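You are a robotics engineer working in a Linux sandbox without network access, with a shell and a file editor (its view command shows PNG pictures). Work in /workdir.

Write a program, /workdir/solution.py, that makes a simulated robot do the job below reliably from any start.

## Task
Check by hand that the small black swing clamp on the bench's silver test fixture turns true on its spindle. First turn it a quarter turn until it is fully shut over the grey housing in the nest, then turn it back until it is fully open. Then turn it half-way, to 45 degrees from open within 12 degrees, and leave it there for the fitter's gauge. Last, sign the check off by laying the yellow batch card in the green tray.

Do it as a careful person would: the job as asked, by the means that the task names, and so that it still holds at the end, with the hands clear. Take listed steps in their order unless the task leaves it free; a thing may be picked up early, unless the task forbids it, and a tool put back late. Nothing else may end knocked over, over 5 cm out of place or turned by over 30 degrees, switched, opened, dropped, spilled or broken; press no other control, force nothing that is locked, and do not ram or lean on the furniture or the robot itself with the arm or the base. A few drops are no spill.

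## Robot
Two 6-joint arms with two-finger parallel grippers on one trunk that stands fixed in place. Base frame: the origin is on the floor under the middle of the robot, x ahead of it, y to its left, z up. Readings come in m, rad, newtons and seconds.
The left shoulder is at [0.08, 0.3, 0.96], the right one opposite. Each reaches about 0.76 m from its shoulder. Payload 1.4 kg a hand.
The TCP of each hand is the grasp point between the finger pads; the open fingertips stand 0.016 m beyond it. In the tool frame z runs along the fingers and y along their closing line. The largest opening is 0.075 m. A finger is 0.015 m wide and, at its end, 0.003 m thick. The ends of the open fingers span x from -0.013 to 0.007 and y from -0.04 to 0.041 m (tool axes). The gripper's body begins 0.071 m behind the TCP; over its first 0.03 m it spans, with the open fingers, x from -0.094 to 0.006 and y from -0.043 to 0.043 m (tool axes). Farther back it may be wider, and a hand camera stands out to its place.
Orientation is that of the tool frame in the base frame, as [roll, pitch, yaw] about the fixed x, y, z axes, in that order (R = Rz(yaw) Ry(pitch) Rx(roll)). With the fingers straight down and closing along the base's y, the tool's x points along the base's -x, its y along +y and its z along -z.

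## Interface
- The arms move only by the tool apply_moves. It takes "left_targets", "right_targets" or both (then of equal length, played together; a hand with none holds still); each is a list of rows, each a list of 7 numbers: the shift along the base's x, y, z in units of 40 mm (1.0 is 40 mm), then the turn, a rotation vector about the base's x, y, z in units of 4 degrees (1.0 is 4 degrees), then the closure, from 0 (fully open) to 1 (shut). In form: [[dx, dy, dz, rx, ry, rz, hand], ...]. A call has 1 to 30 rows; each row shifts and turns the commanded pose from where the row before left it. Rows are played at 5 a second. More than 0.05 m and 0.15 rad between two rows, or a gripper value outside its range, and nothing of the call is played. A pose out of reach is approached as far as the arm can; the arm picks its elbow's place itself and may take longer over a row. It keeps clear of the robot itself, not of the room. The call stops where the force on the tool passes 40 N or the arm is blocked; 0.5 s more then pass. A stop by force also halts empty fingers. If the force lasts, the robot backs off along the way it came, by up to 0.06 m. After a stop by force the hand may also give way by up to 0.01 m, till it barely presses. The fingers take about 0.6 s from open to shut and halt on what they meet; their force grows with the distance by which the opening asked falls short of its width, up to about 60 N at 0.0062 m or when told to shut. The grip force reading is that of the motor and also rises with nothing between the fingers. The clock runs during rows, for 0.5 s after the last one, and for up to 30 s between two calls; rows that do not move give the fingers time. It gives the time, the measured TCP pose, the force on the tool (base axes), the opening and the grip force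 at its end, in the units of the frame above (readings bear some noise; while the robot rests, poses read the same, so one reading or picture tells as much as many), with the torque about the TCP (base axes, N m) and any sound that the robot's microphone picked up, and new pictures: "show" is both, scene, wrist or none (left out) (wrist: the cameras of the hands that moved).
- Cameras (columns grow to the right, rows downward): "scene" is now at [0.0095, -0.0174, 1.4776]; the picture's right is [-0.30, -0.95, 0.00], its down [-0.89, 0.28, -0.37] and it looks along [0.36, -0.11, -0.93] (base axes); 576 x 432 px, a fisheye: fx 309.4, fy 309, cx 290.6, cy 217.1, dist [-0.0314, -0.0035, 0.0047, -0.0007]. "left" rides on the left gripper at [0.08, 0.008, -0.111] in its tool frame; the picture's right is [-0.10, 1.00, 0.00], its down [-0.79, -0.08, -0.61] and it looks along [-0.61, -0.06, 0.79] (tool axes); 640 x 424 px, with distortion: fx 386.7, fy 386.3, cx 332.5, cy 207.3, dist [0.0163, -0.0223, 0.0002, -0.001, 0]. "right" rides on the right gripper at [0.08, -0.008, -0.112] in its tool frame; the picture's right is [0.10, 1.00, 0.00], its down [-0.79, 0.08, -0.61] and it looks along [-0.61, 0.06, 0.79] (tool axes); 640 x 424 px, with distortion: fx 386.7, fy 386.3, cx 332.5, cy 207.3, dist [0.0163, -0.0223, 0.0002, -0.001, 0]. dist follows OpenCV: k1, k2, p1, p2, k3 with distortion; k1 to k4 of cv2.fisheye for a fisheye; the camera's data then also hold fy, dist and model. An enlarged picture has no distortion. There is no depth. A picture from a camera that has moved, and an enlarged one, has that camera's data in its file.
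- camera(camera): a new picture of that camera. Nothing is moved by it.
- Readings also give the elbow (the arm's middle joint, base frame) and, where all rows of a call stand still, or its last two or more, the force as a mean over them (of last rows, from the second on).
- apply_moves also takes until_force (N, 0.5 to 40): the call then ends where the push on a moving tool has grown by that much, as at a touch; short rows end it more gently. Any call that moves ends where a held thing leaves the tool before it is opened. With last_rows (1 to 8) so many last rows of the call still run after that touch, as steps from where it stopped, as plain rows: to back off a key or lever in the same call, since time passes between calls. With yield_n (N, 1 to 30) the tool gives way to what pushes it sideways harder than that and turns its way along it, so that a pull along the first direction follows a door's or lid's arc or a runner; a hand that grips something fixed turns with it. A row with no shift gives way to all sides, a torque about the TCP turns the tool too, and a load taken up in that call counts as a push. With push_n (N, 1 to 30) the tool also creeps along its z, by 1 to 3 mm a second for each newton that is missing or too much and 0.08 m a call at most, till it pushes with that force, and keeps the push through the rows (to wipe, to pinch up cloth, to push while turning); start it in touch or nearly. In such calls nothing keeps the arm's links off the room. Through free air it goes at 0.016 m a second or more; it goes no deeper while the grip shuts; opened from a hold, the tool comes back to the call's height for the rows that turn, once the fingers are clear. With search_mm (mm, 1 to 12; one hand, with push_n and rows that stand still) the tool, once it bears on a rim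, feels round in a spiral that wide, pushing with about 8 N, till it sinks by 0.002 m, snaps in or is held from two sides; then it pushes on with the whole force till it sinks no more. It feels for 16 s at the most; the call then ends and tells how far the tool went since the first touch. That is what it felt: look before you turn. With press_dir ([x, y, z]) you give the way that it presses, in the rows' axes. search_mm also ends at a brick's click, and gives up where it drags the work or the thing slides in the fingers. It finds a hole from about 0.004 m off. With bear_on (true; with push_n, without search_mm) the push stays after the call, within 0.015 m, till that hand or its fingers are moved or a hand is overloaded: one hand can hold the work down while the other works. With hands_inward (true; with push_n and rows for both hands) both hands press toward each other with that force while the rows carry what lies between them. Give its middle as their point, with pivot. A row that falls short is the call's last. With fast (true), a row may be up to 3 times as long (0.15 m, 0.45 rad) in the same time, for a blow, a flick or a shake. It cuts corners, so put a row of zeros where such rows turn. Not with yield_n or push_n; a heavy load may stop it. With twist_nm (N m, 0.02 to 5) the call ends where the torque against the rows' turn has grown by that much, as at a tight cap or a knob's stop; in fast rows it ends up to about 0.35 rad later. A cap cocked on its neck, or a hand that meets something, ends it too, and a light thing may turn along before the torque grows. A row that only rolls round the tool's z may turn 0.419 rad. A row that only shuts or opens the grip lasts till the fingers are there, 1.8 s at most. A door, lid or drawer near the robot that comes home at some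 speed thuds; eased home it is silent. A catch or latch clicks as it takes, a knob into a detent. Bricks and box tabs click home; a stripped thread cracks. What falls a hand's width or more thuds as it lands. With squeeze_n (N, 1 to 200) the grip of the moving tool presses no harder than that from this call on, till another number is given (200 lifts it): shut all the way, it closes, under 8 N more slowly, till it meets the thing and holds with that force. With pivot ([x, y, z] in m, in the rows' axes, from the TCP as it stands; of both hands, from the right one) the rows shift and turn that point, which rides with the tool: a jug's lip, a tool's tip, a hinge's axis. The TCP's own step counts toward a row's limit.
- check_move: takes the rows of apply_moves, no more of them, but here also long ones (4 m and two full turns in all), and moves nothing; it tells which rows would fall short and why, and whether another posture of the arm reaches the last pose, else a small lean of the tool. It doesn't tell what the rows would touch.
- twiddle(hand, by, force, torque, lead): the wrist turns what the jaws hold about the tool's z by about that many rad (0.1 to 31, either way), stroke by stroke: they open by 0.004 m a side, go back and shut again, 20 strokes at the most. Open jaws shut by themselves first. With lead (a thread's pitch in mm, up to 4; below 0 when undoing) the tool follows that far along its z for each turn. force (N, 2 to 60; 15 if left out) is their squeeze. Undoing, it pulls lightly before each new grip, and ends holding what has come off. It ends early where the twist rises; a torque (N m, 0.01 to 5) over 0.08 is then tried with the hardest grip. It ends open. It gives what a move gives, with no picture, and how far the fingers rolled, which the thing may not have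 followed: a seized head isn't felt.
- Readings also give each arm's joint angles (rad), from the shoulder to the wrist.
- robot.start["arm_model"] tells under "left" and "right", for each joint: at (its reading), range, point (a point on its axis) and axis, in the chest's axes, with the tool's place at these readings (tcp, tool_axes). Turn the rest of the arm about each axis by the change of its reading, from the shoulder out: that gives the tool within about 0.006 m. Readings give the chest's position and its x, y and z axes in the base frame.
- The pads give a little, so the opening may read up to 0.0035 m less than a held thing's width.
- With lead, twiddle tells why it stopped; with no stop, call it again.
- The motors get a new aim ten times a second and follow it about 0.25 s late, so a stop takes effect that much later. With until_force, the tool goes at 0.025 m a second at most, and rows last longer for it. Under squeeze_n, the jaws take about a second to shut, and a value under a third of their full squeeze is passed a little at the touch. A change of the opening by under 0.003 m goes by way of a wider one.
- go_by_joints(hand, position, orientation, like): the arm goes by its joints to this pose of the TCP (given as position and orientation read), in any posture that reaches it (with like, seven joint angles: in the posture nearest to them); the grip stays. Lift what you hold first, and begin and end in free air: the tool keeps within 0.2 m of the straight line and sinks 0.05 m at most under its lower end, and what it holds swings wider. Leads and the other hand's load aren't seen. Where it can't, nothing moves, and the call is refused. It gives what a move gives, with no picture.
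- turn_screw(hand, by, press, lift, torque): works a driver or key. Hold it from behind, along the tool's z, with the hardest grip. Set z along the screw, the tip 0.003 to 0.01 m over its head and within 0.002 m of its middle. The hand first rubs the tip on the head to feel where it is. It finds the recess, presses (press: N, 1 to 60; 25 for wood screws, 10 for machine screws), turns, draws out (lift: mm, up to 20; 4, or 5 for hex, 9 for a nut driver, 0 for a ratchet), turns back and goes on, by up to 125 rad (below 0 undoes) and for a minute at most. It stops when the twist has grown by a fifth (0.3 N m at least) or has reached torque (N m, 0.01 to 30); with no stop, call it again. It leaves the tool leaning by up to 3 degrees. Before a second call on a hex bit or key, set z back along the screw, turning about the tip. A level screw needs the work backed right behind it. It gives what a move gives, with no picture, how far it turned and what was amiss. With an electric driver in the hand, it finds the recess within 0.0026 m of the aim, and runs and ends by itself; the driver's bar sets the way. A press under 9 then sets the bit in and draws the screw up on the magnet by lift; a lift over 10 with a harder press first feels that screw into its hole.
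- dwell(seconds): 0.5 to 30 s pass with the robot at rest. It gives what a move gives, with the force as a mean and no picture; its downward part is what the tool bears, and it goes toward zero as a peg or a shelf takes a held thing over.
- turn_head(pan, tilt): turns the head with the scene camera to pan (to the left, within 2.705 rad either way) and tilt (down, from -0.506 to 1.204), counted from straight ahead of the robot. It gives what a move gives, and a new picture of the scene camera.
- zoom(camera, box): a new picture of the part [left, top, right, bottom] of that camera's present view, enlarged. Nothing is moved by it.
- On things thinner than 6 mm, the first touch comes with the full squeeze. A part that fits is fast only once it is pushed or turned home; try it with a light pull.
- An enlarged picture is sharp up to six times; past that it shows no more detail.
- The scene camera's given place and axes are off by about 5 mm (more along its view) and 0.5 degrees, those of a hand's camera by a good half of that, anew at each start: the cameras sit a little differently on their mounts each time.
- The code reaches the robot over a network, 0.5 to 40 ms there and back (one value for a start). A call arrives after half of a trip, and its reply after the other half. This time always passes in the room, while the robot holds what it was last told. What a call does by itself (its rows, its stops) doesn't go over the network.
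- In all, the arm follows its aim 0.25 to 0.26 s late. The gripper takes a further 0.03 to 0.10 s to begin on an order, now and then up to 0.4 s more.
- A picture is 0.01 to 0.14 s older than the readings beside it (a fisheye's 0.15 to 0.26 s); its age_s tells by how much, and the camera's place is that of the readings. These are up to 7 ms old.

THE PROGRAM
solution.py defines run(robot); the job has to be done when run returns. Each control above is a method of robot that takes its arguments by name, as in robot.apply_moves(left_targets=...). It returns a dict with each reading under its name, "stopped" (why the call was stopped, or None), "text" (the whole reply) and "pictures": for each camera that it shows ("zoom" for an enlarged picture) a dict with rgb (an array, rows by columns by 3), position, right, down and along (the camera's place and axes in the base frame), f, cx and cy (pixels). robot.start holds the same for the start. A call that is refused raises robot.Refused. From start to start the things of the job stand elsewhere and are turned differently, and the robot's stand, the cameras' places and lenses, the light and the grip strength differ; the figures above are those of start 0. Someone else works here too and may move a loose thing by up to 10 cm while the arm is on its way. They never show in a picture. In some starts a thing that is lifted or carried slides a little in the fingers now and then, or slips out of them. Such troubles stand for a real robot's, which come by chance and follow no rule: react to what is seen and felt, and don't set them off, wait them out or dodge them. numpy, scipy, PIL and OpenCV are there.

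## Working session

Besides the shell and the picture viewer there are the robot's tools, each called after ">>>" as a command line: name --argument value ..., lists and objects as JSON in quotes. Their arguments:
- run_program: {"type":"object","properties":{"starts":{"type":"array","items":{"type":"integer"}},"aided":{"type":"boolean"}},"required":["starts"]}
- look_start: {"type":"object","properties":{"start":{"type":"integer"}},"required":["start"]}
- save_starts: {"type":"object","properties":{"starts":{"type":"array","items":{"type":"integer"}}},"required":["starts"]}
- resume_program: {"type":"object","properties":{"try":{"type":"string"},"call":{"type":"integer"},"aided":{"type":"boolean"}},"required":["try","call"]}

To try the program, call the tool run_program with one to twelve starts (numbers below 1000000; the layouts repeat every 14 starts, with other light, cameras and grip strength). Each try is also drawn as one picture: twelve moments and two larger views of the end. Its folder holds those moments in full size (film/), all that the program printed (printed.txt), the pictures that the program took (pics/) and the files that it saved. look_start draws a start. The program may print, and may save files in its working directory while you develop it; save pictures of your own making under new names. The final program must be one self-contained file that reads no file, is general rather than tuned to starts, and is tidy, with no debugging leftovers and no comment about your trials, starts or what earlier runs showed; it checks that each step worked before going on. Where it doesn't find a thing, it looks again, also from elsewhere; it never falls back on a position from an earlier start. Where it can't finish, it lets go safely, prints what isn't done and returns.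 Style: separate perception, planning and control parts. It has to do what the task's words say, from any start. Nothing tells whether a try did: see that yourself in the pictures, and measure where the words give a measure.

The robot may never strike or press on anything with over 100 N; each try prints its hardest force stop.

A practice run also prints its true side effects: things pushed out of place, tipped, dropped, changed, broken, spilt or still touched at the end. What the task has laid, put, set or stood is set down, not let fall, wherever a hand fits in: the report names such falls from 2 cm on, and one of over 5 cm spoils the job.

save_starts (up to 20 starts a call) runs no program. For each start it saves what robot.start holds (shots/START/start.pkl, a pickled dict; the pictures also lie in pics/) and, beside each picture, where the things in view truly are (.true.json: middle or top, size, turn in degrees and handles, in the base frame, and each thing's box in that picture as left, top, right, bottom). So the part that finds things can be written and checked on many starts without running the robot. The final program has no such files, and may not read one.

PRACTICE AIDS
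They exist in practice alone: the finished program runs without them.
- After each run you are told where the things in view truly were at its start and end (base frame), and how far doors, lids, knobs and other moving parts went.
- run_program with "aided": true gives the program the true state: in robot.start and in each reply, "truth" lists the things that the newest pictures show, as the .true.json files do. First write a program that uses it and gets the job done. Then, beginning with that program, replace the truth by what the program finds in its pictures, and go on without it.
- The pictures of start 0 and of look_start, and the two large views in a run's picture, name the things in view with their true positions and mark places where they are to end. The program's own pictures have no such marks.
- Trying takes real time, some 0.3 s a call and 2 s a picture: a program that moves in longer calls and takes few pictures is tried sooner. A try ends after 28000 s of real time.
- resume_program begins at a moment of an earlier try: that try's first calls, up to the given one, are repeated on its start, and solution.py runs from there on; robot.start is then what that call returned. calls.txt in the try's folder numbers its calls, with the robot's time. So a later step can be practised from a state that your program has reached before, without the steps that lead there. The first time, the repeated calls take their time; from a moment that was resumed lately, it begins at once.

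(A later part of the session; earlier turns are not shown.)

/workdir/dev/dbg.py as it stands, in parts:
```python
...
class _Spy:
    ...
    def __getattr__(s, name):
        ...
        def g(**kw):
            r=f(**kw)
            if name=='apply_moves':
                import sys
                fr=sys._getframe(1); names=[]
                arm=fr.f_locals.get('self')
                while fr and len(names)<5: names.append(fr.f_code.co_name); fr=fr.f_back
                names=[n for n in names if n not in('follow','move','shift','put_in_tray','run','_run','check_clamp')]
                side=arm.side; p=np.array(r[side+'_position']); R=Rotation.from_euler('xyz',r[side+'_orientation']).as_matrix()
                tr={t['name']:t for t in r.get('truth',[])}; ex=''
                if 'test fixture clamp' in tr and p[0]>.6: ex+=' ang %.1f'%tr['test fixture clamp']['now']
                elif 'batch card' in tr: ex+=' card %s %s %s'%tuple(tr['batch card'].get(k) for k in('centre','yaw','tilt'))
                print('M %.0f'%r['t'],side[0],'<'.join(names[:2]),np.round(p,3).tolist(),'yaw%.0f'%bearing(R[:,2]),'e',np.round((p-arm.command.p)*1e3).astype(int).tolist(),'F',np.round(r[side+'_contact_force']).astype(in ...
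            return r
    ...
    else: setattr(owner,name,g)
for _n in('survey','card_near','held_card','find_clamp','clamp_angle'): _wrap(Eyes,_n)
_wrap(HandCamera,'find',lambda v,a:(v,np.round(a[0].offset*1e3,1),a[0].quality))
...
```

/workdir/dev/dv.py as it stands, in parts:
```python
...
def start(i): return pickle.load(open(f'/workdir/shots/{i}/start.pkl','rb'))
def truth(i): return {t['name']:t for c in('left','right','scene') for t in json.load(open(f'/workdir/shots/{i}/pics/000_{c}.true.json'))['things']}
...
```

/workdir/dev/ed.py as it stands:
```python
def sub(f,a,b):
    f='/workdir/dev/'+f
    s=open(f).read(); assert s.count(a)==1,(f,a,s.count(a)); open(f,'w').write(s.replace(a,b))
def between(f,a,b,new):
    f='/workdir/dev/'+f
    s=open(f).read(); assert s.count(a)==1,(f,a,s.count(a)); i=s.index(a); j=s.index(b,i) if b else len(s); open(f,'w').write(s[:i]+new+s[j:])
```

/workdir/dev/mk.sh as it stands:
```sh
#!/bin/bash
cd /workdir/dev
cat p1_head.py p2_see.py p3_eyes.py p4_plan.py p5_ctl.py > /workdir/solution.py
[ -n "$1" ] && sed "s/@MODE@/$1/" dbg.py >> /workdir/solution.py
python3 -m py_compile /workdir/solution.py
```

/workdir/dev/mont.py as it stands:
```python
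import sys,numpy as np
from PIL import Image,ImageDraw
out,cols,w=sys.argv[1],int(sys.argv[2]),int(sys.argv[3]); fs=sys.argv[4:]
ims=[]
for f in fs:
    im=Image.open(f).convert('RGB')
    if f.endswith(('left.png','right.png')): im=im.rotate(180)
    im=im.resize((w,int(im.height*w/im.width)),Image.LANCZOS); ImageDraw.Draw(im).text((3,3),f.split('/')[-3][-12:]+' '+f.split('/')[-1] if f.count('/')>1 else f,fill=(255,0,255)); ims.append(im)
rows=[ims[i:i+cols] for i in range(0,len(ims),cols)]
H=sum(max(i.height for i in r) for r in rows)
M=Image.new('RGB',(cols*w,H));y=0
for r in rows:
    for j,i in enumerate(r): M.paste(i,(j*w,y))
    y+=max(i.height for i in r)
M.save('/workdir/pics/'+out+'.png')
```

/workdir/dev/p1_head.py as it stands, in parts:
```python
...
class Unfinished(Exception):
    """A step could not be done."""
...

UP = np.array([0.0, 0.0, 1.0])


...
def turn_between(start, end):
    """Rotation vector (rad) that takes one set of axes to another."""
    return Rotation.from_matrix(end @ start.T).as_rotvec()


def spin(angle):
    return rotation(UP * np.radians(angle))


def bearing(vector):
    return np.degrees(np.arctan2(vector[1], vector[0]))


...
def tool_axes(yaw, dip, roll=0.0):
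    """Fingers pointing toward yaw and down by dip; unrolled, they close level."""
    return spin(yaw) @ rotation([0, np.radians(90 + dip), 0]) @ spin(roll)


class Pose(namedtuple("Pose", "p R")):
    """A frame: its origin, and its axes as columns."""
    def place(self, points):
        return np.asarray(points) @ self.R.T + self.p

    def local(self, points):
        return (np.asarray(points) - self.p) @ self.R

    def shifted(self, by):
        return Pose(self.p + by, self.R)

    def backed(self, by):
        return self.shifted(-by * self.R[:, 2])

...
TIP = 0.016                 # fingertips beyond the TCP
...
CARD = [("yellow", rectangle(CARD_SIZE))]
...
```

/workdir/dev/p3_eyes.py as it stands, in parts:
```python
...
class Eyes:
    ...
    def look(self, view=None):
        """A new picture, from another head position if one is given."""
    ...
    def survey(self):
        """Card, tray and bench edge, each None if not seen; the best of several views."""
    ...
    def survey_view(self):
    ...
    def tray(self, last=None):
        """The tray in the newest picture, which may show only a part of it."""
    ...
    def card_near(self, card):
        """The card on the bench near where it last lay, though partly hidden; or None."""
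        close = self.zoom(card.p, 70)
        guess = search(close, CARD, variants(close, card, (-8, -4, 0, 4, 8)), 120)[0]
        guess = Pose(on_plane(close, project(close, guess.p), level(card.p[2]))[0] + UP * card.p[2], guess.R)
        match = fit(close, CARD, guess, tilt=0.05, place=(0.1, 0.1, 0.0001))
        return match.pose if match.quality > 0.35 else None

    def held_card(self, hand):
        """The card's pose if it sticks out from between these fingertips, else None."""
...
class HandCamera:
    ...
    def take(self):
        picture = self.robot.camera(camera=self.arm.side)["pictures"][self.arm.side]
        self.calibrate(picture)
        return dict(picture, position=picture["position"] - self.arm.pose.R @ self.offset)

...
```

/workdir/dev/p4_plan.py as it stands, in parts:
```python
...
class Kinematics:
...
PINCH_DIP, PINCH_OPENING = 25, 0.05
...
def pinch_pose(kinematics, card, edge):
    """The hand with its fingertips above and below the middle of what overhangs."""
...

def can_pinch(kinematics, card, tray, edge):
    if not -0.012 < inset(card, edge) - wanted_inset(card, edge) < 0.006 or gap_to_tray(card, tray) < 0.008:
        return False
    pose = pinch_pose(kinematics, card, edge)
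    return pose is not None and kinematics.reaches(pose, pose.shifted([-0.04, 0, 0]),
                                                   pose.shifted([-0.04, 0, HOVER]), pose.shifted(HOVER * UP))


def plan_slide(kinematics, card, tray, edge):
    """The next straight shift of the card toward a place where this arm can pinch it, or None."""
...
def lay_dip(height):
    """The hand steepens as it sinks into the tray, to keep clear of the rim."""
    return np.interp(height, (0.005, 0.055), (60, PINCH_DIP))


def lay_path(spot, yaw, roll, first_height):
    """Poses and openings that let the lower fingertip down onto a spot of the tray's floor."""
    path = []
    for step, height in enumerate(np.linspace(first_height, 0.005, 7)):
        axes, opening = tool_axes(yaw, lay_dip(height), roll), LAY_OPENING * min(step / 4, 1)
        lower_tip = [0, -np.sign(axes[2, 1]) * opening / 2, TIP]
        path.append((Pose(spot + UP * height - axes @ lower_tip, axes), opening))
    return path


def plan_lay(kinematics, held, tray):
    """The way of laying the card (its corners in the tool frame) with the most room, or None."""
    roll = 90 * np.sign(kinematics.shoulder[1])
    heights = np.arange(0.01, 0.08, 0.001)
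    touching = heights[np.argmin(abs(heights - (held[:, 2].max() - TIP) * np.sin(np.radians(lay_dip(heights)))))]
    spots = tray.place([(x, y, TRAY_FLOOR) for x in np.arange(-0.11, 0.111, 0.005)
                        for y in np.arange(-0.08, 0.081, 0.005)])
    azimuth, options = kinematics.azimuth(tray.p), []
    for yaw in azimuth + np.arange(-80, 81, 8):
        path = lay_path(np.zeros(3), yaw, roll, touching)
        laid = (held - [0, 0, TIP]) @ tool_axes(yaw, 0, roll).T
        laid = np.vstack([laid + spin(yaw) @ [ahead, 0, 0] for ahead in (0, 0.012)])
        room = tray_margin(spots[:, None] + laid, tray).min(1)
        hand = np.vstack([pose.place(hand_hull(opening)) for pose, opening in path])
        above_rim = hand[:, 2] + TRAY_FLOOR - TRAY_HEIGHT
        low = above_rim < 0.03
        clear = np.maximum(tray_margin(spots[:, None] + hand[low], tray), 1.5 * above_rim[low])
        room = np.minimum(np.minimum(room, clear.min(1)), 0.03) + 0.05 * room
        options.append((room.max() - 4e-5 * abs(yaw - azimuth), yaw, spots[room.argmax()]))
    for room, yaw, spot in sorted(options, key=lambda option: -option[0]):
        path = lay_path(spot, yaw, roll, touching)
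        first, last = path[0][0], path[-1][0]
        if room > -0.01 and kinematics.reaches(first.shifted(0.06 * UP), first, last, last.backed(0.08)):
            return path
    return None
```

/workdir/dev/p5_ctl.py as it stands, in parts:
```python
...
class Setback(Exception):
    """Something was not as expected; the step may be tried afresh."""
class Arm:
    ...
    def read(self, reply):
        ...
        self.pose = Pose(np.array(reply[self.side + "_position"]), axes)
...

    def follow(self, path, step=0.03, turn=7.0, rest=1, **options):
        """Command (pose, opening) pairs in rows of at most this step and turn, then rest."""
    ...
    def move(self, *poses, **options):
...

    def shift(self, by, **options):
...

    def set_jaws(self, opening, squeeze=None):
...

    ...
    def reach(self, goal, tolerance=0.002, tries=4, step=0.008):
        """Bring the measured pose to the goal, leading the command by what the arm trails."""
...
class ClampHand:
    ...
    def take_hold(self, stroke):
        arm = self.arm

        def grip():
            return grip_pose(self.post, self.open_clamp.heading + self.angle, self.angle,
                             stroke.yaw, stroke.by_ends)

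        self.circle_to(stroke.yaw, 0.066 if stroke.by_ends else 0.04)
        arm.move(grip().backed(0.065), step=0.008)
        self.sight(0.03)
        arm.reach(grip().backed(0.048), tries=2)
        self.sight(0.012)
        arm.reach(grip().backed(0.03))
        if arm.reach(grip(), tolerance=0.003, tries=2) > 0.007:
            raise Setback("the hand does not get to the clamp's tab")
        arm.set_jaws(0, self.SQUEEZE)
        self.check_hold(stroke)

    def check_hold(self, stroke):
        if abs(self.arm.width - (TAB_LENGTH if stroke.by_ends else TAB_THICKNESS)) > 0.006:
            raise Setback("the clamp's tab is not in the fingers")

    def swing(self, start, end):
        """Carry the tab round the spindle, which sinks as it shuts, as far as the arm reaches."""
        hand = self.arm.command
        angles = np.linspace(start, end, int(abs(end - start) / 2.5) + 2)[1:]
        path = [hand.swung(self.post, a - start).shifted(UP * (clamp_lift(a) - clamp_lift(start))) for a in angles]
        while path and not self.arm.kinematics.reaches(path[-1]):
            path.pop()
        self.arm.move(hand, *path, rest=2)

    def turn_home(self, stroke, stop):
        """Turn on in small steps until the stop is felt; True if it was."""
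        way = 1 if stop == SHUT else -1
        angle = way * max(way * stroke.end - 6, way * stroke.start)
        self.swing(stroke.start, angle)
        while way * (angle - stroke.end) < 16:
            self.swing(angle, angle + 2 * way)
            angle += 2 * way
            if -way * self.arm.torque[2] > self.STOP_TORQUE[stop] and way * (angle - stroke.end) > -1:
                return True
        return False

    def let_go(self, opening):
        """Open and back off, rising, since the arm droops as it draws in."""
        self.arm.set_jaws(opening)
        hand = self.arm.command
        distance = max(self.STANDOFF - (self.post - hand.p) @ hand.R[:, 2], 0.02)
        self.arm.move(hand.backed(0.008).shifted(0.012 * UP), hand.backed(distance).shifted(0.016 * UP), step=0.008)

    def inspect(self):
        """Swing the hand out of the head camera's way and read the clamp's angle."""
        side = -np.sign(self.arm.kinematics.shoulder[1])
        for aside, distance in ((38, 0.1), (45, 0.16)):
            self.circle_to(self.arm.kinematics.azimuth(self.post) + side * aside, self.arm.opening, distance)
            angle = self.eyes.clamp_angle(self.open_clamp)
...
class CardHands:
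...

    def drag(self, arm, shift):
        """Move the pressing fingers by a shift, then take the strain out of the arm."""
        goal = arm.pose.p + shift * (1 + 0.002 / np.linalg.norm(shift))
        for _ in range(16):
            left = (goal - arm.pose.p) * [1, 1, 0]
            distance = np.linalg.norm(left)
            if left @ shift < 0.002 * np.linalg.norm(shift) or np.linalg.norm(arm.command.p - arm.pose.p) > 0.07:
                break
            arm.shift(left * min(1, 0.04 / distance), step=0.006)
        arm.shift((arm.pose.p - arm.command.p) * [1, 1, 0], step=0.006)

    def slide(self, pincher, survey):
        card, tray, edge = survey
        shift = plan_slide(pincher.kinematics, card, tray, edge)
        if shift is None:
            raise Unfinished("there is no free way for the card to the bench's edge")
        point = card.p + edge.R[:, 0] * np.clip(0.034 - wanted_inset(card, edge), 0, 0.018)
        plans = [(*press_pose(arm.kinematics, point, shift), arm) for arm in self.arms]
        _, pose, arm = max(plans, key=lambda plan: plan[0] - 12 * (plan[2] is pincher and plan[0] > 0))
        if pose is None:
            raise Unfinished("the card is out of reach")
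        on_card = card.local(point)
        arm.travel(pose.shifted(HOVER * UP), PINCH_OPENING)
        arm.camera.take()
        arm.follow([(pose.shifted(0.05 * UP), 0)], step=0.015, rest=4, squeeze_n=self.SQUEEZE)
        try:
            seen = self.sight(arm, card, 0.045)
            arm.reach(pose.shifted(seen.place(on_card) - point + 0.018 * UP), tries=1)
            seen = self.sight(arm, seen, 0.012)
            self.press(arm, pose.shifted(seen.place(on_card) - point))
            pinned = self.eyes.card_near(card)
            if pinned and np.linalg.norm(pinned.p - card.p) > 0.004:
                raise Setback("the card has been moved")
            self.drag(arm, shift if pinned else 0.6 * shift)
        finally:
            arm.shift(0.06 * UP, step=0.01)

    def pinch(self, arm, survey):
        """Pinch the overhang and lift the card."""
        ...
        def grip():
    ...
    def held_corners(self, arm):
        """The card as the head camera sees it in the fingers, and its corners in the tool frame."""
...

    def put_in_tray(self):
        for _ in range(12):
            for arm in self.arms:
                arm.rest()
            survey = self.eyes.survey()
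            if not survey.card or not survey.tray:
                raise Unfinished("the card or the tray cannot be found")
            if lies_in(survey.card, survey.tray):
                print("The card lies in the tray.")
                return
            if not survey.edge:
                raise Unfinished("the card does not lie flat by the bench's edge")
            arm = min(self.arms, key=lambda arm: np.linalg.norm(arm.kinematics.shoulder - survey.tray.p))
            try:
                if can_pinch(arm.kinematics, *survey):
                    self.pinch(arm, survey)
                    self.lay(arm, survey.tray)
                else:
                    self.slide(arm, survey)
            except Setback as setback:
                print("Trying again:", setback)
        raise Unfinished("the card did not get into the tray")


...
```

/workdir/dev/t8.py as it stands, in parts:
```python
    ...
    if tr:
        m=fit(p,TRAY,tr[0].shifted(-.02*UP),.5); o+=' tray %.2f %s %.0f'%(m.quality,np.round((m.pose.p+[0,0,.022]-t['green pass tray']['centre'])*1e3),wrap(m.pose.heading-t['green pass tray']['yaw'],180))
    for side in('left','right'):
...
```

View /workdir/pics/a.png

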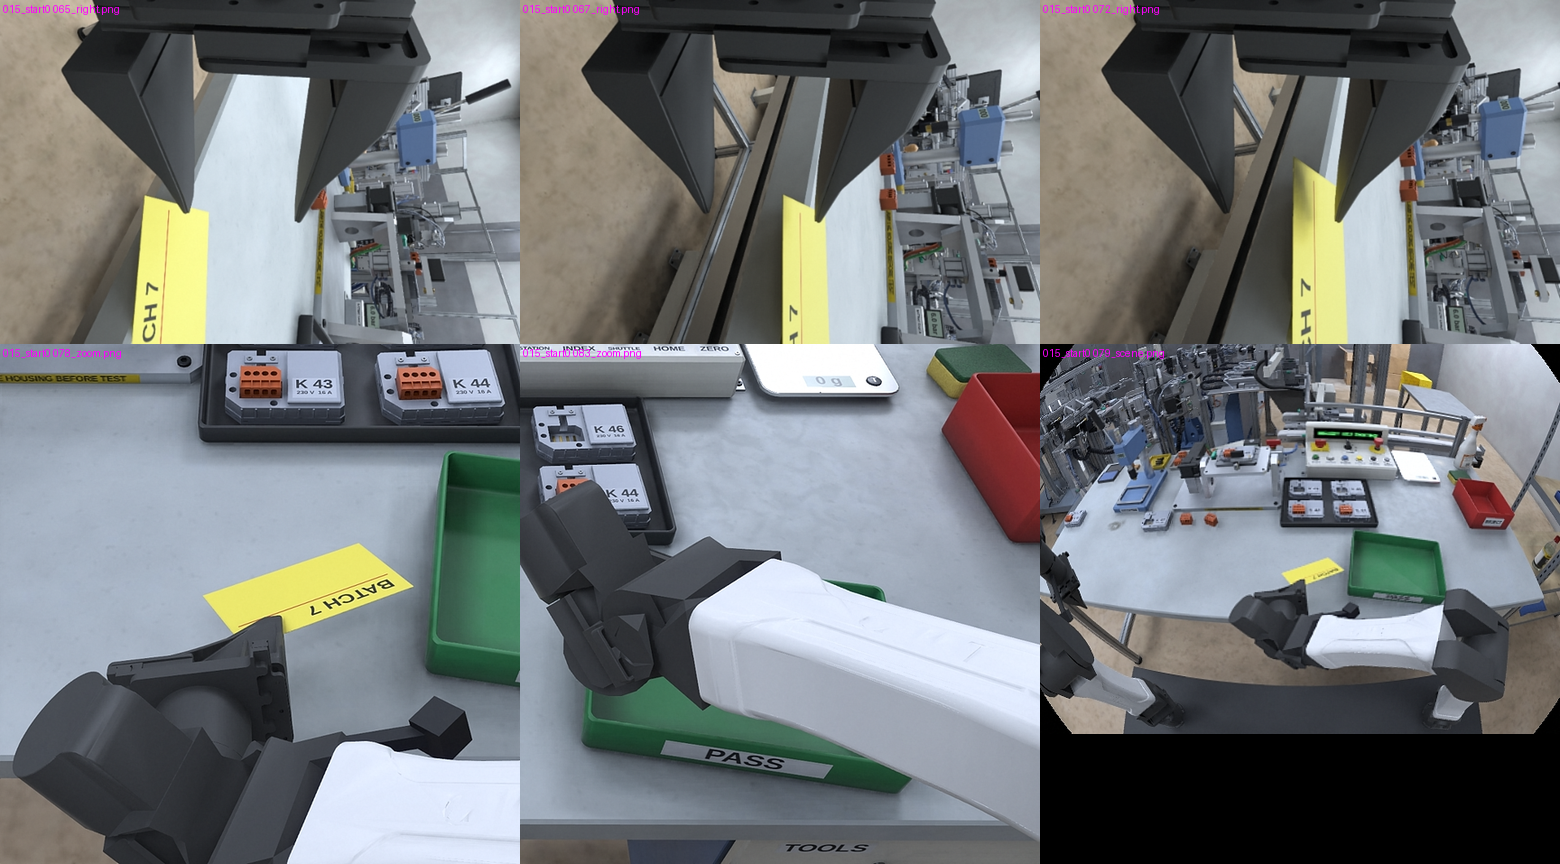

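```bash
cd /workdir/dev; cat > t11.py <<'E'
from dv import *
src=open('/workdir/dev/p4_plan.py').read()
src=src[src.index('def plan_lay'):].replace('    for room, yaw, spot in sorted','    return options\n    for room, yaw, spot in sorted')
exec(src)
for i in range(14):
    s=start(i); t=truth(i); K=Kinematics(s,'right')
    c=t['batch card']; tr=t['green pass tray']
    card=Pose(np.array(c['centre']),spin(c['yaw'])); tray=Pose(np.r_[tr['centre'][:2],.88],spin(tr['yaw'])); edge=Pose(np.array([.32,0,.88]),np.eye(3))
    card=card.shifted(plan_slide(K,card,tray,edge)); P=pinch_pose(K,card,edge); tips=P.backed(-TIP).p
    held=(card.place(CARD[0][1])-tips)@tool_axes(bearing(P.R[:,2]),0,-90)*[1,0,1]+[0,0,TIP]
    o=plan_lay(K,held,tray)
    print(i,tray.p[:2],'far%.3f'%held[:,2].max(),' '.join('%d:%d'%(y,r*1e3) for r,y,_ in o[3:-1]))
E
python3 t11.py
```

```text
0 [ 0.458 -0.253] far0.106 -49:18 -41:18 -33:19 -25:18 -17:13 -9:12 -1:11 6:5 14:3 22:1 30:0 38:3 46:4 54:10 62:10 70:9 78:9
1 [ 0.407 -0.141] far0.134 -31:8 -23:7 -15:3 -7:3 0:4 8:3 16:4 24:7 32:10 40:12 48:12 56:14 64:16 72:16 80:16 88:15 96:14
2 [ 0.447 -0.331] far0.121 -60:13 -52:14 -44:16 -36:14 -28:13 -20:11 -12:10 -4:10 3:13 11:15 19:11 27:10 35:6 43:3 51:3 59:5 67:6
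3 [ 0.478 -0.313] far0.097 -57:9 -49:11 -41:14 -33:19 -25:20 -17:20 -9:20 -1:20 6:16 14:12 22:11 30:8 38:5 46:3 54:2 62:3 70:7
4 [ 0.461 -0.198] far0.126 -41:2 -33:3 -25:5 -17:8 -9:9 -1:11 6:15 14:16 22:18 30:18 38:17 46:17 54:17 62:16 70:11 78:10 86:6
5 [ 0.473 -0.199] far0.134 -42:8 -34:7 -26:3 -18:3 -10:4 -2:3 5:3 13:6 21:10 29:11 37:12 45:14 53:16 61:16 69:16 77:15 85:15
6 [ 0.426 -0.14 ] far0.095 -32:8 -24:7 -16:4 -8:6 0:10 7:11 15:13 23:16 31:16 39:17 47:14 55:11 63:11 71:10 79:10 87:8 95:6
7 [ 0.435 -0.174] far0.116 -37:13 -29:8 -21:6 -13:6 -5:5 2:7 10:11 18:12 26:10 34:7 42:6 50:5 58:6 66:10 74:10 82:10 90:15
8 [ 0.437 -0.167] far0.127 -36:16 -28:17 -20:17 -12:17 -4:15 3:11 11:12 19:8 27:5 35:1 43:0 51:0 59:0 67:3 75:3 83:4 91:6
9 [ 0.418 -0.158] far0.132 -34:10 -26:9 -18:6 -10:3 -2:2 5:1 13:2 21:3 29:3 37:3 45:4 53:5 61:10 69:10 77:10 85:15 93:15
10 [ 0.436 -0.34 ] far0.121 -62:5 -54:4 -46:5 -38:7 -30:10 -22:9 -14:7 -6:5 1:6 9:4 17:8 25:10 33:10 41:10 49:16 57:17 65:17
11 [ 0.451 -0.319] far0.124 -58:13 -50:16 -42:17 -34:17 -26:18 -18:18 -10:18 -2:16 5:12 13:11 21:7 29:4 37:0 45:-1 53:0 61:0 69:2
12 [ 0.394 -0.25 ] far0.120 -47:10 -39:10 -31:6 -23:4 -15:6 -7:7 0:10 8:12 16:12 24:12 32:13 40:15 48:13 56:13 64:14 72:14 80:9
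13 [ 0.402 -0.09 ] far0.119 -24:17 -16:13 -8:11 0:11 7:5 15:1 23:0 31:1 39:0 47:4 55:6 63:7 71:9 79:10 87:9 95:8 103:10
```

```bash
cd /workdir/dev; python3 - <<'E'
from ed import *
between('p5_ctl.py','        arm.set_jaws(0, self.SQUEEZE)\n        lifted','    def put_in_tray','''        arm.set_jaws(0, self.SQUEEZE)
        lifted = arm.command.shifted(0.065 * UP - 0.02 * outward)
        arm.move(lifted, lifted.shifted(0.02 * UP - 0.05 * outward), step=0.008)
        return held_corners(seen, grip()), seen.p - card.p

    def check_load(self, arm, held, offset):
        """The card's corners in the tool frame, updated if the head camera sees it in the fingers."""
        self.eyes.look()
        card = self.eyes.held_card(arm.pose.shifted(-offset))
        if card:
            return arm.pose.local(card.shifted(offset).place(CARD[0][1])) * [1, 0, 1]
        if self.eyes.survey_view().card:
            raise Setback("the card is not in the fingers")
        return held

    def carry(self, arm, tray, held, offset):
        """Bring the card over the tray; the path on which to lay it down."""
        for _ in range(4):
            held = self.check_load(arm, held, offset)
            tray = self.eyes.tray(tray) or tray
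            path = plan_lay(arm.kinematics, held, tray.shifted(offset))
            if path is None:
                raise Unfinished("the card does not fit into the tray from here")
            above = path[0][0].shifted(0.055 * UP)
            if np.linalg.norm(above.p - arm.pose.p) < 0.015 and np.linalg.norm(turn_between(above.R, arm.pose.R)) < 0.2:
                break
            if above.p[2] > arm.command.p[2] + 0.005:
                arm.shift(UP * (above.p[2] - arm.command.p[2]), step=0.01)
            arm.move(above, step=0.015, turn=4)
            arm.camera.take()
        return path

    def lay(self, arm, path):
        arm.reach(path[0][0], tries=2)
        arm.camera.take()
        lead = arm.command.p - arm.pose.p
        for pose, opening in path[1:]:
            arm.follow([(pose.shifted(lead), opening)], step=0.004, turn=2.5)
        arm.reach(path[-1][0], tolerance=0.003, tries=1)
        arm.camera.take()
        hand = arm.command
        away = hand.shifted(-0.012 * spin(bearing(hand.R[:, 2]))[:, 0] + 0.006 * UP)
        arm.move(away, step=0.004)
        arm.move(away.backed(0.015), step=0.004)
        arm.move(away.backed(0.03), step=0.004)
        arm.move(away.backed(0.08), step=0.01)

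''')
sub('p5_ctl.py','''                    self.pinch(arm, survey)
                    self.lay(arm, survey.tray)
''','''                    held, offset = self.pinch(arm, survey)
                    self.lay(arm, self.carry(arm, survey.tray, held, offset))
''')
sub('p4_plan.py','def can_pinch(','''def held_corners(card, hand):
    """Where the corners of a level card come to be in the tool frame when the fingers shut on it."""
    level_hand = tool_axes(bearing(hand.R[:, 2]), 0, -90 * np.sign(hand.R[2, 1]) * -1)
    return (card.place(CARD[0][1]) - hand.backed(-TIP).p) @ level_hand * [1, 0, 1] + [0, 0, TIP]


def can_pinch(''')
sub('p4_plan.py','-90 * np.sign(hand.R[2, 1]) * -1','-90 * np.sign(hand.R[2, 1])')
sub('p5_ctl.py','''            if left @ shift < 0.002 * np.linalg.norm(shift) or''','''            if left @ shift < 0.002 * np.linalg.norm(shift) or''')
sub('dbg.py',"for _n in('survey',","for _n in('survey','tray',")
E
python3 -c "
from dv import *
print(tool_axes(5,25,-90).round(2), tool_axes(5,25,90).round(2))"
```

```text
[[ 0.09 -0.42  0.9 ]
 [-1.   -0.04  0.08]
 [-0.   -0.91 -0.42]] [[-0.09  0.42  0.9 ]
 [ 1.    0.04  0.08]
 [-0.    0.91 -0.42]]
```

```bash
cd /workdir/dev; python3 - <<'E'
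from ed import *
sub('p4_plan.py','-90 * np.sign(hand.R[2, 1])','90 * np.sign(hand.R[2, 1])')
between('p5_ctl.py','    def drag(self, arm, shift):','    def slide','''    def drag(self, arm, card, shift):
        """Draw the card along under the pressing fingers, watching it, then take the strain out of the arm."""
        goal, direction = card.p + shift, shift / np.linalg.norm(shift)
        for _ in range(16):
            left, before = goal - card.p, arm.pose.p
            if left @ direction < 0.002 or np.linalg.norm(arm.command.p - before) > 0.07:
                break
            arm.shift(left * LEVEL * min(1, 0.04 / np.linalg.norm(left)), step=0.006)
            card = card.shifted((arm.pose.p - before) * LEVEL)
            seen = self.eyes.card_near(card)
            if seen and np.linalg.norm(seen.p - card.p) < 0.012:
                card = seen
        arm.shift((arm.pose.p - arm.command.p) * LEVEL, step=0.006)

''')
sub('p5_ctl.py','self.drag(arm, shift if pinned else 0.6 * shift)','self.drag(arm, card, shift if pinned else 0.6 * shift)')
sub('p1_head.py','UP = np.array([0.0, 0.0, 1.0])','UP = np.array([0.0, 0.0, 1.0])\nLEVEL = 1 - UP              # keeps the level part of a vector')
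E
./mk.sh card
```

```text
(no output)
```

>>> run_program --starts '[0]' --aided true

```text
start 0: the program ran to its end; ended at 105 s after 73 calls; force stops 0; side effects: none; picture: runs/016_start0/film.png
truly, at the start (base frame, m): test fixture clamp middle [0.738, 0.187, 1.064], turned to 0.0 degrees (shut 90.0, open 0.0); batch card middle [0.443, -0.013, 0.88], turned 118.0 degrees; green pass tray middle [0.458, -0.253, 0.902], turned -100.0 degrees; terminal block middle [0.645, 0.29, 0.893], turned -114.0 degrees; terminal block middle [0.65, 0.38, 0.893], turned -87.0 degrees; switch housing middle [0.648, 0.5, 0.892], turned -87.0 degrees
truly, at the end (base frame, m): test fixture clamp middle [0.738, 0.187, 1.064], turned to 0.0 degrees (shut 90.0, open 0.0); batch card middle [0.474, -0.248, 0.884], turned 61.0 degrees; green pass tray middle [0.46, -0.252, 0.902], turned -100.0 degrees; switch housing middle [0.648, 0.5, 0.892], turned -87.0 degrees
truly, parts that move: test fixture clamp turns from 90 (shut) to 0 (open) degrees: 0 at the start, 0 to 0 on the way, 0 at the end; test fixture tilting table turns from 0 (shut) to 65 (open) degrees: 0 at the start, 0 to 0 on the way, 0 at the end; top drawer slides from 0 (shut) to 420 (open) mm: 0 at the start, 0 to 0 on the way, 0 at the end; test fixture clamp pad slides from 0 (shut) to 3 (open) mm: -0 at the start, -0 to -0 on the way, -0 at the end; test fixture clamp spindle slides from 0 (shut) to 8 (open) mm: 0 at the start, 0 to 0 on the way, 0 at the end
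, 1, -3] F [0, 0, -2] Tz -0.01 w 0.0 el1.98    card [0.449, -0.248, 0.97] 80.0 30
V held_card None q [] cpu0.0
V tray None q [] cpu0.0
V tray None q [0.44] cpu0.1
V plan_lay [[[0.437, -0.205, 0.93] -31.372] [[-0.021, -0.012], [0.097, 0.034], [0.07, 0.104], [-0.048, 0.059]] (0.459 -0.239 0.871 h80.0 t0.1)] q [] cpu0.9
M 83 r reach<lay [0.438, -0.205, 0.938] yaw-31 e [0, 1, 5] F [-1, 0, 2] Tz -0.02 w 0.0 el2.07    card [0.45, -0.249, 0.925] 79.0 30
M 84 r reach<lay [0.438, -0.204, 0.928] yaw-31 e [1, 2, 3] F [0, 1, 1] Tz 0.03 w 0.0 el2.08    card [0.45, -0.249, 0.916] 79.0 30
M 85 r lay [0.437, -0.208, 0.924] yaw-32 e [-2, 0, -1] F [-2, -2, -1] Tz 0.0 w 0.0087 el2.05    card [0.451, -0.251, 0.908] 79.0 30
M 86 r lay [0.44, -0.209, 0.923] yaw-31 e [-2, 1, 1] F [-3, -2, 0] Tz 0.03 w 0.0167 el2.00    card [0.457, -0.25, 0.905] 76.0 33
M 88 r lay [0.444, -0.212, 0.92] yaw-31 e [-2, 1, 2] F [-4, -2, 0] Tz -0.06 w 0.0258 el1.94    card [0.468, -0.249, 0.896] 65.0 17
M 89 r lay [0.448, -0.214, 0.917] yaw-31 e [-2, 1, 3] F [-4, -1, 0] Tz -0.04 w 0.0338 el1.88    card [0.472, -0.249, 0.884] 61.0 0
M 90 r lay [0.451, -0.214, 0.912] yaw-30 e [-1, 2, 5] F [-5, -2, 2] Tz 0.05 w 0.0336 el1.83    card [0.472, -0.249, 0.884] 61.0 0
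M 91 r lay [0.453, -0.214, 0.907] yaw-30 e [-1, 3, 7] F [-6, -3, 1] Tz 0.07 w 0.0336 el1.77    card [0.473, -0.249, 0.884] 61.0 0
M 92 r reach<lay [0.455, -0.214, 0.906] yaw-31 e [0, 4, 10] F [-4, -1, 4] Tz 0.06 w 0.0336 el1.75    card [0.475, -0.249, 0.884] 61.0 0
M 94 r lay [0.453, -0.212, 0.907] yaw-31 e [8, 0, 4] F [4, 2, 1] Tz -0.02 w 0.0336 el1.75    card [0.475, -0.249, 0.884] 61.0 0
M 95 r lay [0.439, -0.21, 0.91] yaw-34 e [0, -2, -5] F [1, -2, -1] Tz 0.05 w 0.0338 el1.75    card [0.474, -0.248, 0.884] 61.0 0
M 97 r lay [0.432, -0.206, 0.922] yaw-34 e [-1, -2, -7] F [1, 0, -2] Tz 0.04 w 0.0338 el1.73    card [0.474, -0.248, 0.884] 61.0 0
M 98 r lay [0.412, -0.191, 0.965] yaw-34 e [-1, 0, -7] F [1, -1, -2] Tz 0.06 w 0.0338 el1.64    card [0.474, -0.248, 0.884] 61.0 0
M 100 r rest [0.411, -0.19, 1.001] yaw-34 e [-1, 0, -8] F [0, 0, -2] Tz 0.05 w 0.0338 el1.50    card [0.474, -0.248, 0.884] 61.0 0
M 105 r travel<rest [0.236, -0.509, 1.049] yaw-51 e [2, -2, 0] F [2, -2, 1] Tz 0.03 w 0.0338 el1.57    card [0.474, -0.248, 0.884] 61.0 0
V tray (0.454 -0.251 0.895 h79.4 t0.1) q [0.83] cpu0.1
V survey [(0.468 -0.249 0.899 h60.7 t0.2) (0.454 -0.251 0.895 h79.4 t0.1) (0.384 -0.234 0.899 h-10.5 t0.0)] q [0.83] cpu0.6
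The card lies in the tray.
Done.
```

```bash
cd /workdir; cut -c1-160 runs/016_start0/printed.txt | sed -n 16,52p; f=$(ls runs/016_start0/pics/*right.png | tail -3); s=$(ls runs/016_start0/pics/*scene.png | tail -3); python3 dev/mont.py a 3 520 $f $s
```

```text
M 25 l press<slide [0.447, -0.024, 0.906] yaw-43 e [2, 0, 13] F [3, -3, 5] Tz 0.01 w 0.0 el1.20    card [0.443, -0.013, 0.88] 118.0 0
V card_near (0.437 -0.015 0.895 h118.0 t0.2) q [0.83] cpu0.3
M 28 l drag<slide [0.425, -0.028, 0.907] yaw-41 e [19, -4, 14] F [5, -3, 4] Tz -0.06 w 0.0 el1.41    card [0.426, -0.018, 0.88] 118.0 0
V card_near (0.420 -0.020 0.895 h117.6 t0.2) q [0.78] cpu0.1
M 30 l drag<slide [0.384, -0.03, 0.907] yaw-42 e [18, -8, 15] F [5, -3, 4] Tz -0.05 w 0.0 el1.58    card [0.393, -0.019, 0.88] 117.0 0
V card_near (0.387 -0.021 0.895 h117.5 t0.2) q [0.65] cpu0.2
M 32 l drag<slide [0.344, -0.027, 0.907] yaw-42 e [18, -11, 15] F [4, -2, 3] Tz -0.02 w 0.0 el1.74    card [0.359, -0.017, 0.88] 118.0 0
V card_near (0.353 -0.019 0.895 h117.7 t0.2) q [0.65] cpu0.2
M 34 l drag<slide [0.33, -0.025, 0.907] yaw-42 e [17, -12, 15] F [4, -4, 4] Tz -0.09 w 0.0 el1.79    card [0.347, -0.015, 0.88] 117.0 0
V card_near (0.342 -0.017 0.895 h117.4 t0.2) q [0.66] cpu0.1
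M 36 l drag<slide [0.332, -0.025, 0.906] yaw-41 e [3, 0, 14] F [-4, 5, 4] Tz 0.07 w 0.0 el1.72    card [0.347, -0.015, 0.88] 117.0 0
M 38 l slide [0.33, -0.024, 0.947] yaw-42 e [0, 1, -5] F [-1, 2, -2] Tz 0.01 w 0.0 el1.54    card [0.347, -0.015, 0.88] 117.0 0
M 39 l rest [0.33, -0.024, 1.006] yaw-42 e [1, 1, -3] F [-2, 3, -3] Tz -0.01 w 0.0 el1.31    card [0.347, -0.015, 0.88] 117.0 0
M 43 l travel<rest [0.404, 0.319, 1.032] yaw8 e [170, -188, -17] F [5, -1, 2] Tz 0.1 w 0.0 el1.45    card [0.347, -0.015, 0.88] 117.0 0
M 46 l travel<rest [0.234, 0.508, 1.049] yaw51 e [0, 1, 0] F [3, 2, 2] Tz 0.04 w 0.0 el1.58    card [0.347, -0.015, 0.88] 117.0 0
V tray (0.452 -0.251 0.895 h80.0 t0.1) q [0.83] cpu0.1
V survey [(0.342 -0.017 0.894 h117.4 t0.2) (0.452 -0.251 0.895 h80.0 t0.1) (0.315 -0.017 0.894 h0.0 t0.0)] q [0.83] cpu0.5
M 51 r travel<pinch [0.396, -0.292, 0.998] yaw-43 e [137, -294, 7] F [-3, -1, 1] Tz 0.0 w 0.05 el1.79    card [0.347, -0.015, 0.88] 117.0 0
M 56 r travel<pinch [0.259, 0.002, 0.993] yaw5 e [0, 0, 2] F [1, -3, 1] Tz 0.04 w 0.05 el1.99    card [0.347, -0.015, 0.88] 117.0 0
M 57 r pinch [0.26, 0.004, 0.959] yaw5 e [0, 2, 3] F [0, 0, 3] Tz -0.01 w 0.05 el2.06    card [0.347, -0.015, 0.88] 117.0 0
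V find [(0.339 -0.005 0.871 h117.1 t4.9) [1.1, 4.1, -0.4] 0.625] q [0.62, 0.97, 0.79] cpu0.3
M 60 r reach<pinch [0.257, 0.013, 0.879] yaw5 e [0, 1, 4] F [0, -1, 2] Tz 0.04 w 0.05 el2.14    card [0.347, -0.015, 0.88] 117.0 0
V find [(0.344 -0.008 0.869 h116.8 t4.9) [0.9, 3.8, -0.2] 0.639] q [0.64, 0.97, 0.77] cpu0.3
V card_near (0.341 -0.017 0.894 h117.3 t0.2) q [0.93] cpu0.1
M 62 r reach<pinch [0.284, 0.013, 0.877] yaw5 e [0, 2, 5] F [-3, 1, 2] Tz -0.07 w 0.05 el2.17    card [0.347, -0.015, 0.88] 117.0 0
V find [(0.349 -0.005 0.870 h116.3 t4.7) [1.1, 4.1, -0.2] 0.653] q [0.65, 1.0, 1.0] cpu0.3
M 64 r reach<pinch [0.3, 0.011, 0.874] yaw5 e [-2, -2, 2] F [-1, -2, 1] Tz -0.03 w 0.05 el2.16    card [0.347, -0.015, 0.88] 117.0 0
M 65 r reach<pinch [0.302, 0.016, 0.878] yaw5 e [-1, -1, 3] F [-1, 0, 1] Tz -0.04 w 0.05 el2.15    card [0.347, -0.015, 0.88] 117.0 0
M 69 r set_jaws<pinch [0.304, 0.018, 0.896] yaw4 e [1, 2, 21] F [-1, 2, 4] Tz -0.03 w 0.0006 el2.14    card [0.347, -0.015, 0.892] 116.0 17
M 73 r pinch [0.371, 0.014, 0.957] yaw5 e [-2, -2, -2] F [-2, 0, -1] Tz -0.06 w 0.0 el2.00    card [0.41, -0.016, 0.944] 116.0 25
V held_card (0.405 -0.018 0.958 h116.2 t24.8) q [0.9] cpu0.1
V tray (0.452 -0.251 0.895 h80.0 t0.1) q [0.71, 0.71] cpu0.2
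V plan_lay [[[0.437, -0.205, 0.93] -31.372] [[-0.021, -0.012], [0.097, 0.034], [0.07, 0.104], [-0.048, 0.059]] (0.459 -0.239 0.871 h80.0 t0.1)] q [] cpu1.1
M 76 r carry [0.371, 0.015, 0.979] yaw5 e [-2, -1, -6] F [-1, -1, -2] Tz 0.0 w 0.0 el1.95    card [0.411, -0.016, 0.966] 116.0 25
M 80 r carry [0.436, -0.204, 0.982] yaw-31 e [-1, 1, -3] F [0, 0, -2] Tz -0.01 w 0.0 el1.98    card [0.449, -0.248, 0.97] 80.0 30
V held_card None q [] cpu0.0
V tray None q [] cpu0.0
```

View /workdir/pics/a.png

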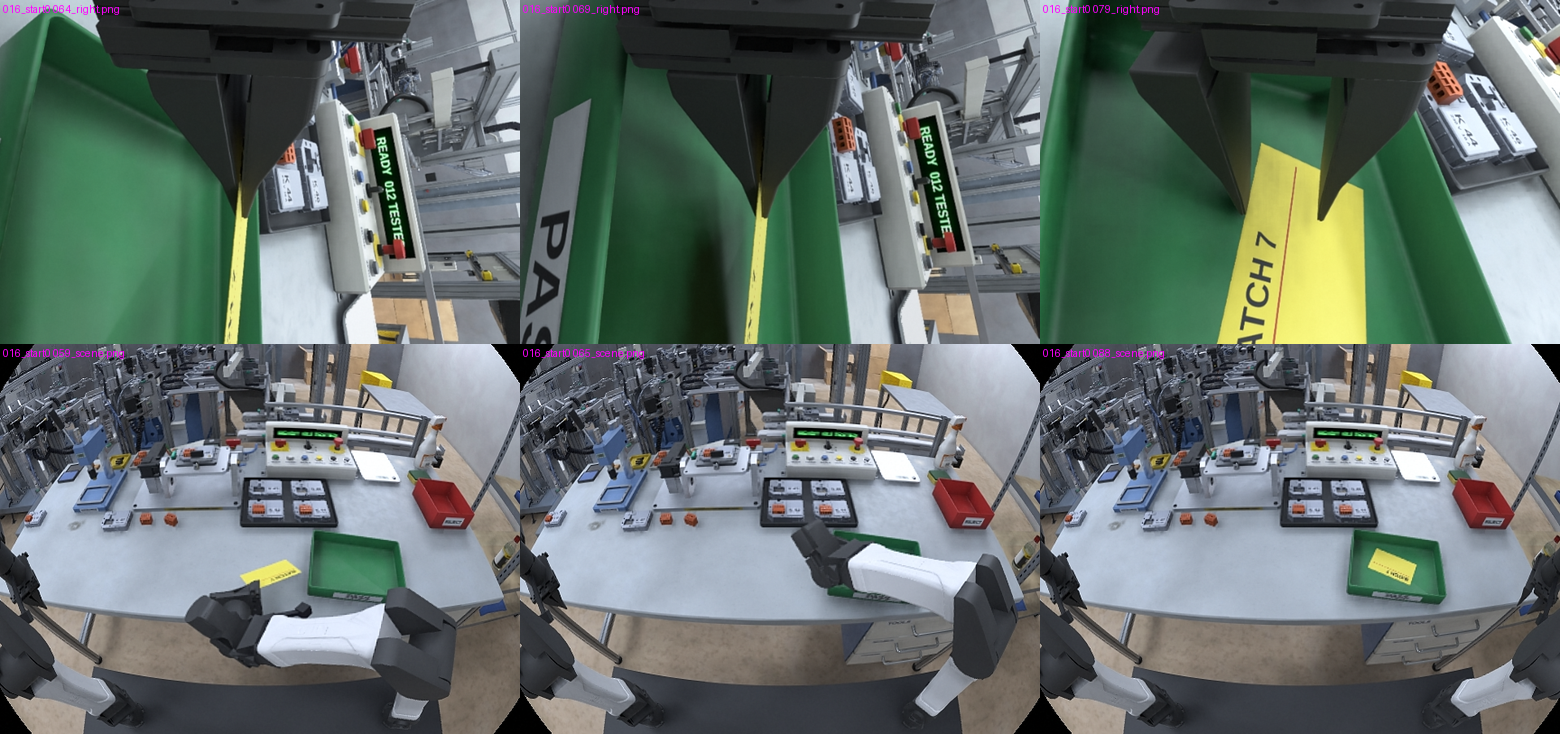

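```bash
cd /workdir/dev; python3 - <<'E'
from ed import *
between('p5_ctl.py','    def lay(self, arm, path):','    def put_in_tray','''    def lay(self, arm, path):
        """Lower the card until its far edge bears, then let it slide off the lower finger."""
        arm.reach(path[0][0], tries=2)
        lead = arm.command.p - arm.pose.p
        arm.follow([(pose.shifted(lead), opening) for pose, opening in path[1:]], step=0.003, turn=2)
        hand = arm.command
        away = hand.shifted(-0.012 * spin(bearing(hand.R[:, 2]))[:, 0] + 0.008 * UP)
        arm.move(away, away.backed(0.03), step=0.004)
        arm.move(away.backed(0.08), step=0.01)

''')
sub('p4_plan.py','np.linspace(first_height, 0.005, 7)','np.linspace(first_height, 0.014, 7)')
sub('p4_plan.py','(0.005, 0.055), (60, PINCH_DIP)','(0.014, 0.06), (58, PINCH_DIP)')
sub('p4_plan.py','np.arange(0.01, 0.08, 0.001)','np.arange(0.02, 0.08, 0.001)')
E
python3 t11.py | cut -c1-150 | head -3; ./mk.sh all
```

```text
0 [ 0.458 -0.253] far0.106 -49:23 -41:25 -33:26 -25:22 -17:22 -9:18 -1:11 6:8 14:5 22:3 30:2 38:4 46:5 54:10 62:12 70:11 78:9
1 [ 0.407 -0.141] far0.134 -31:9 -23:7 -15:4 -7:4 0:5 8:4 16:4 24:7 32:11 40:15 48:22 56:23 64:23 72:22 80:21 88:21 96:14
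2 [ 0.447 -0.331] far0.121 -60:21 -52:21 -44:16 -36:14 -28:13 -20:11 -12:10 -4:10 3:13 11:17 19:15 27:10 35:6 43:3 51:3 59:6 67:7
```

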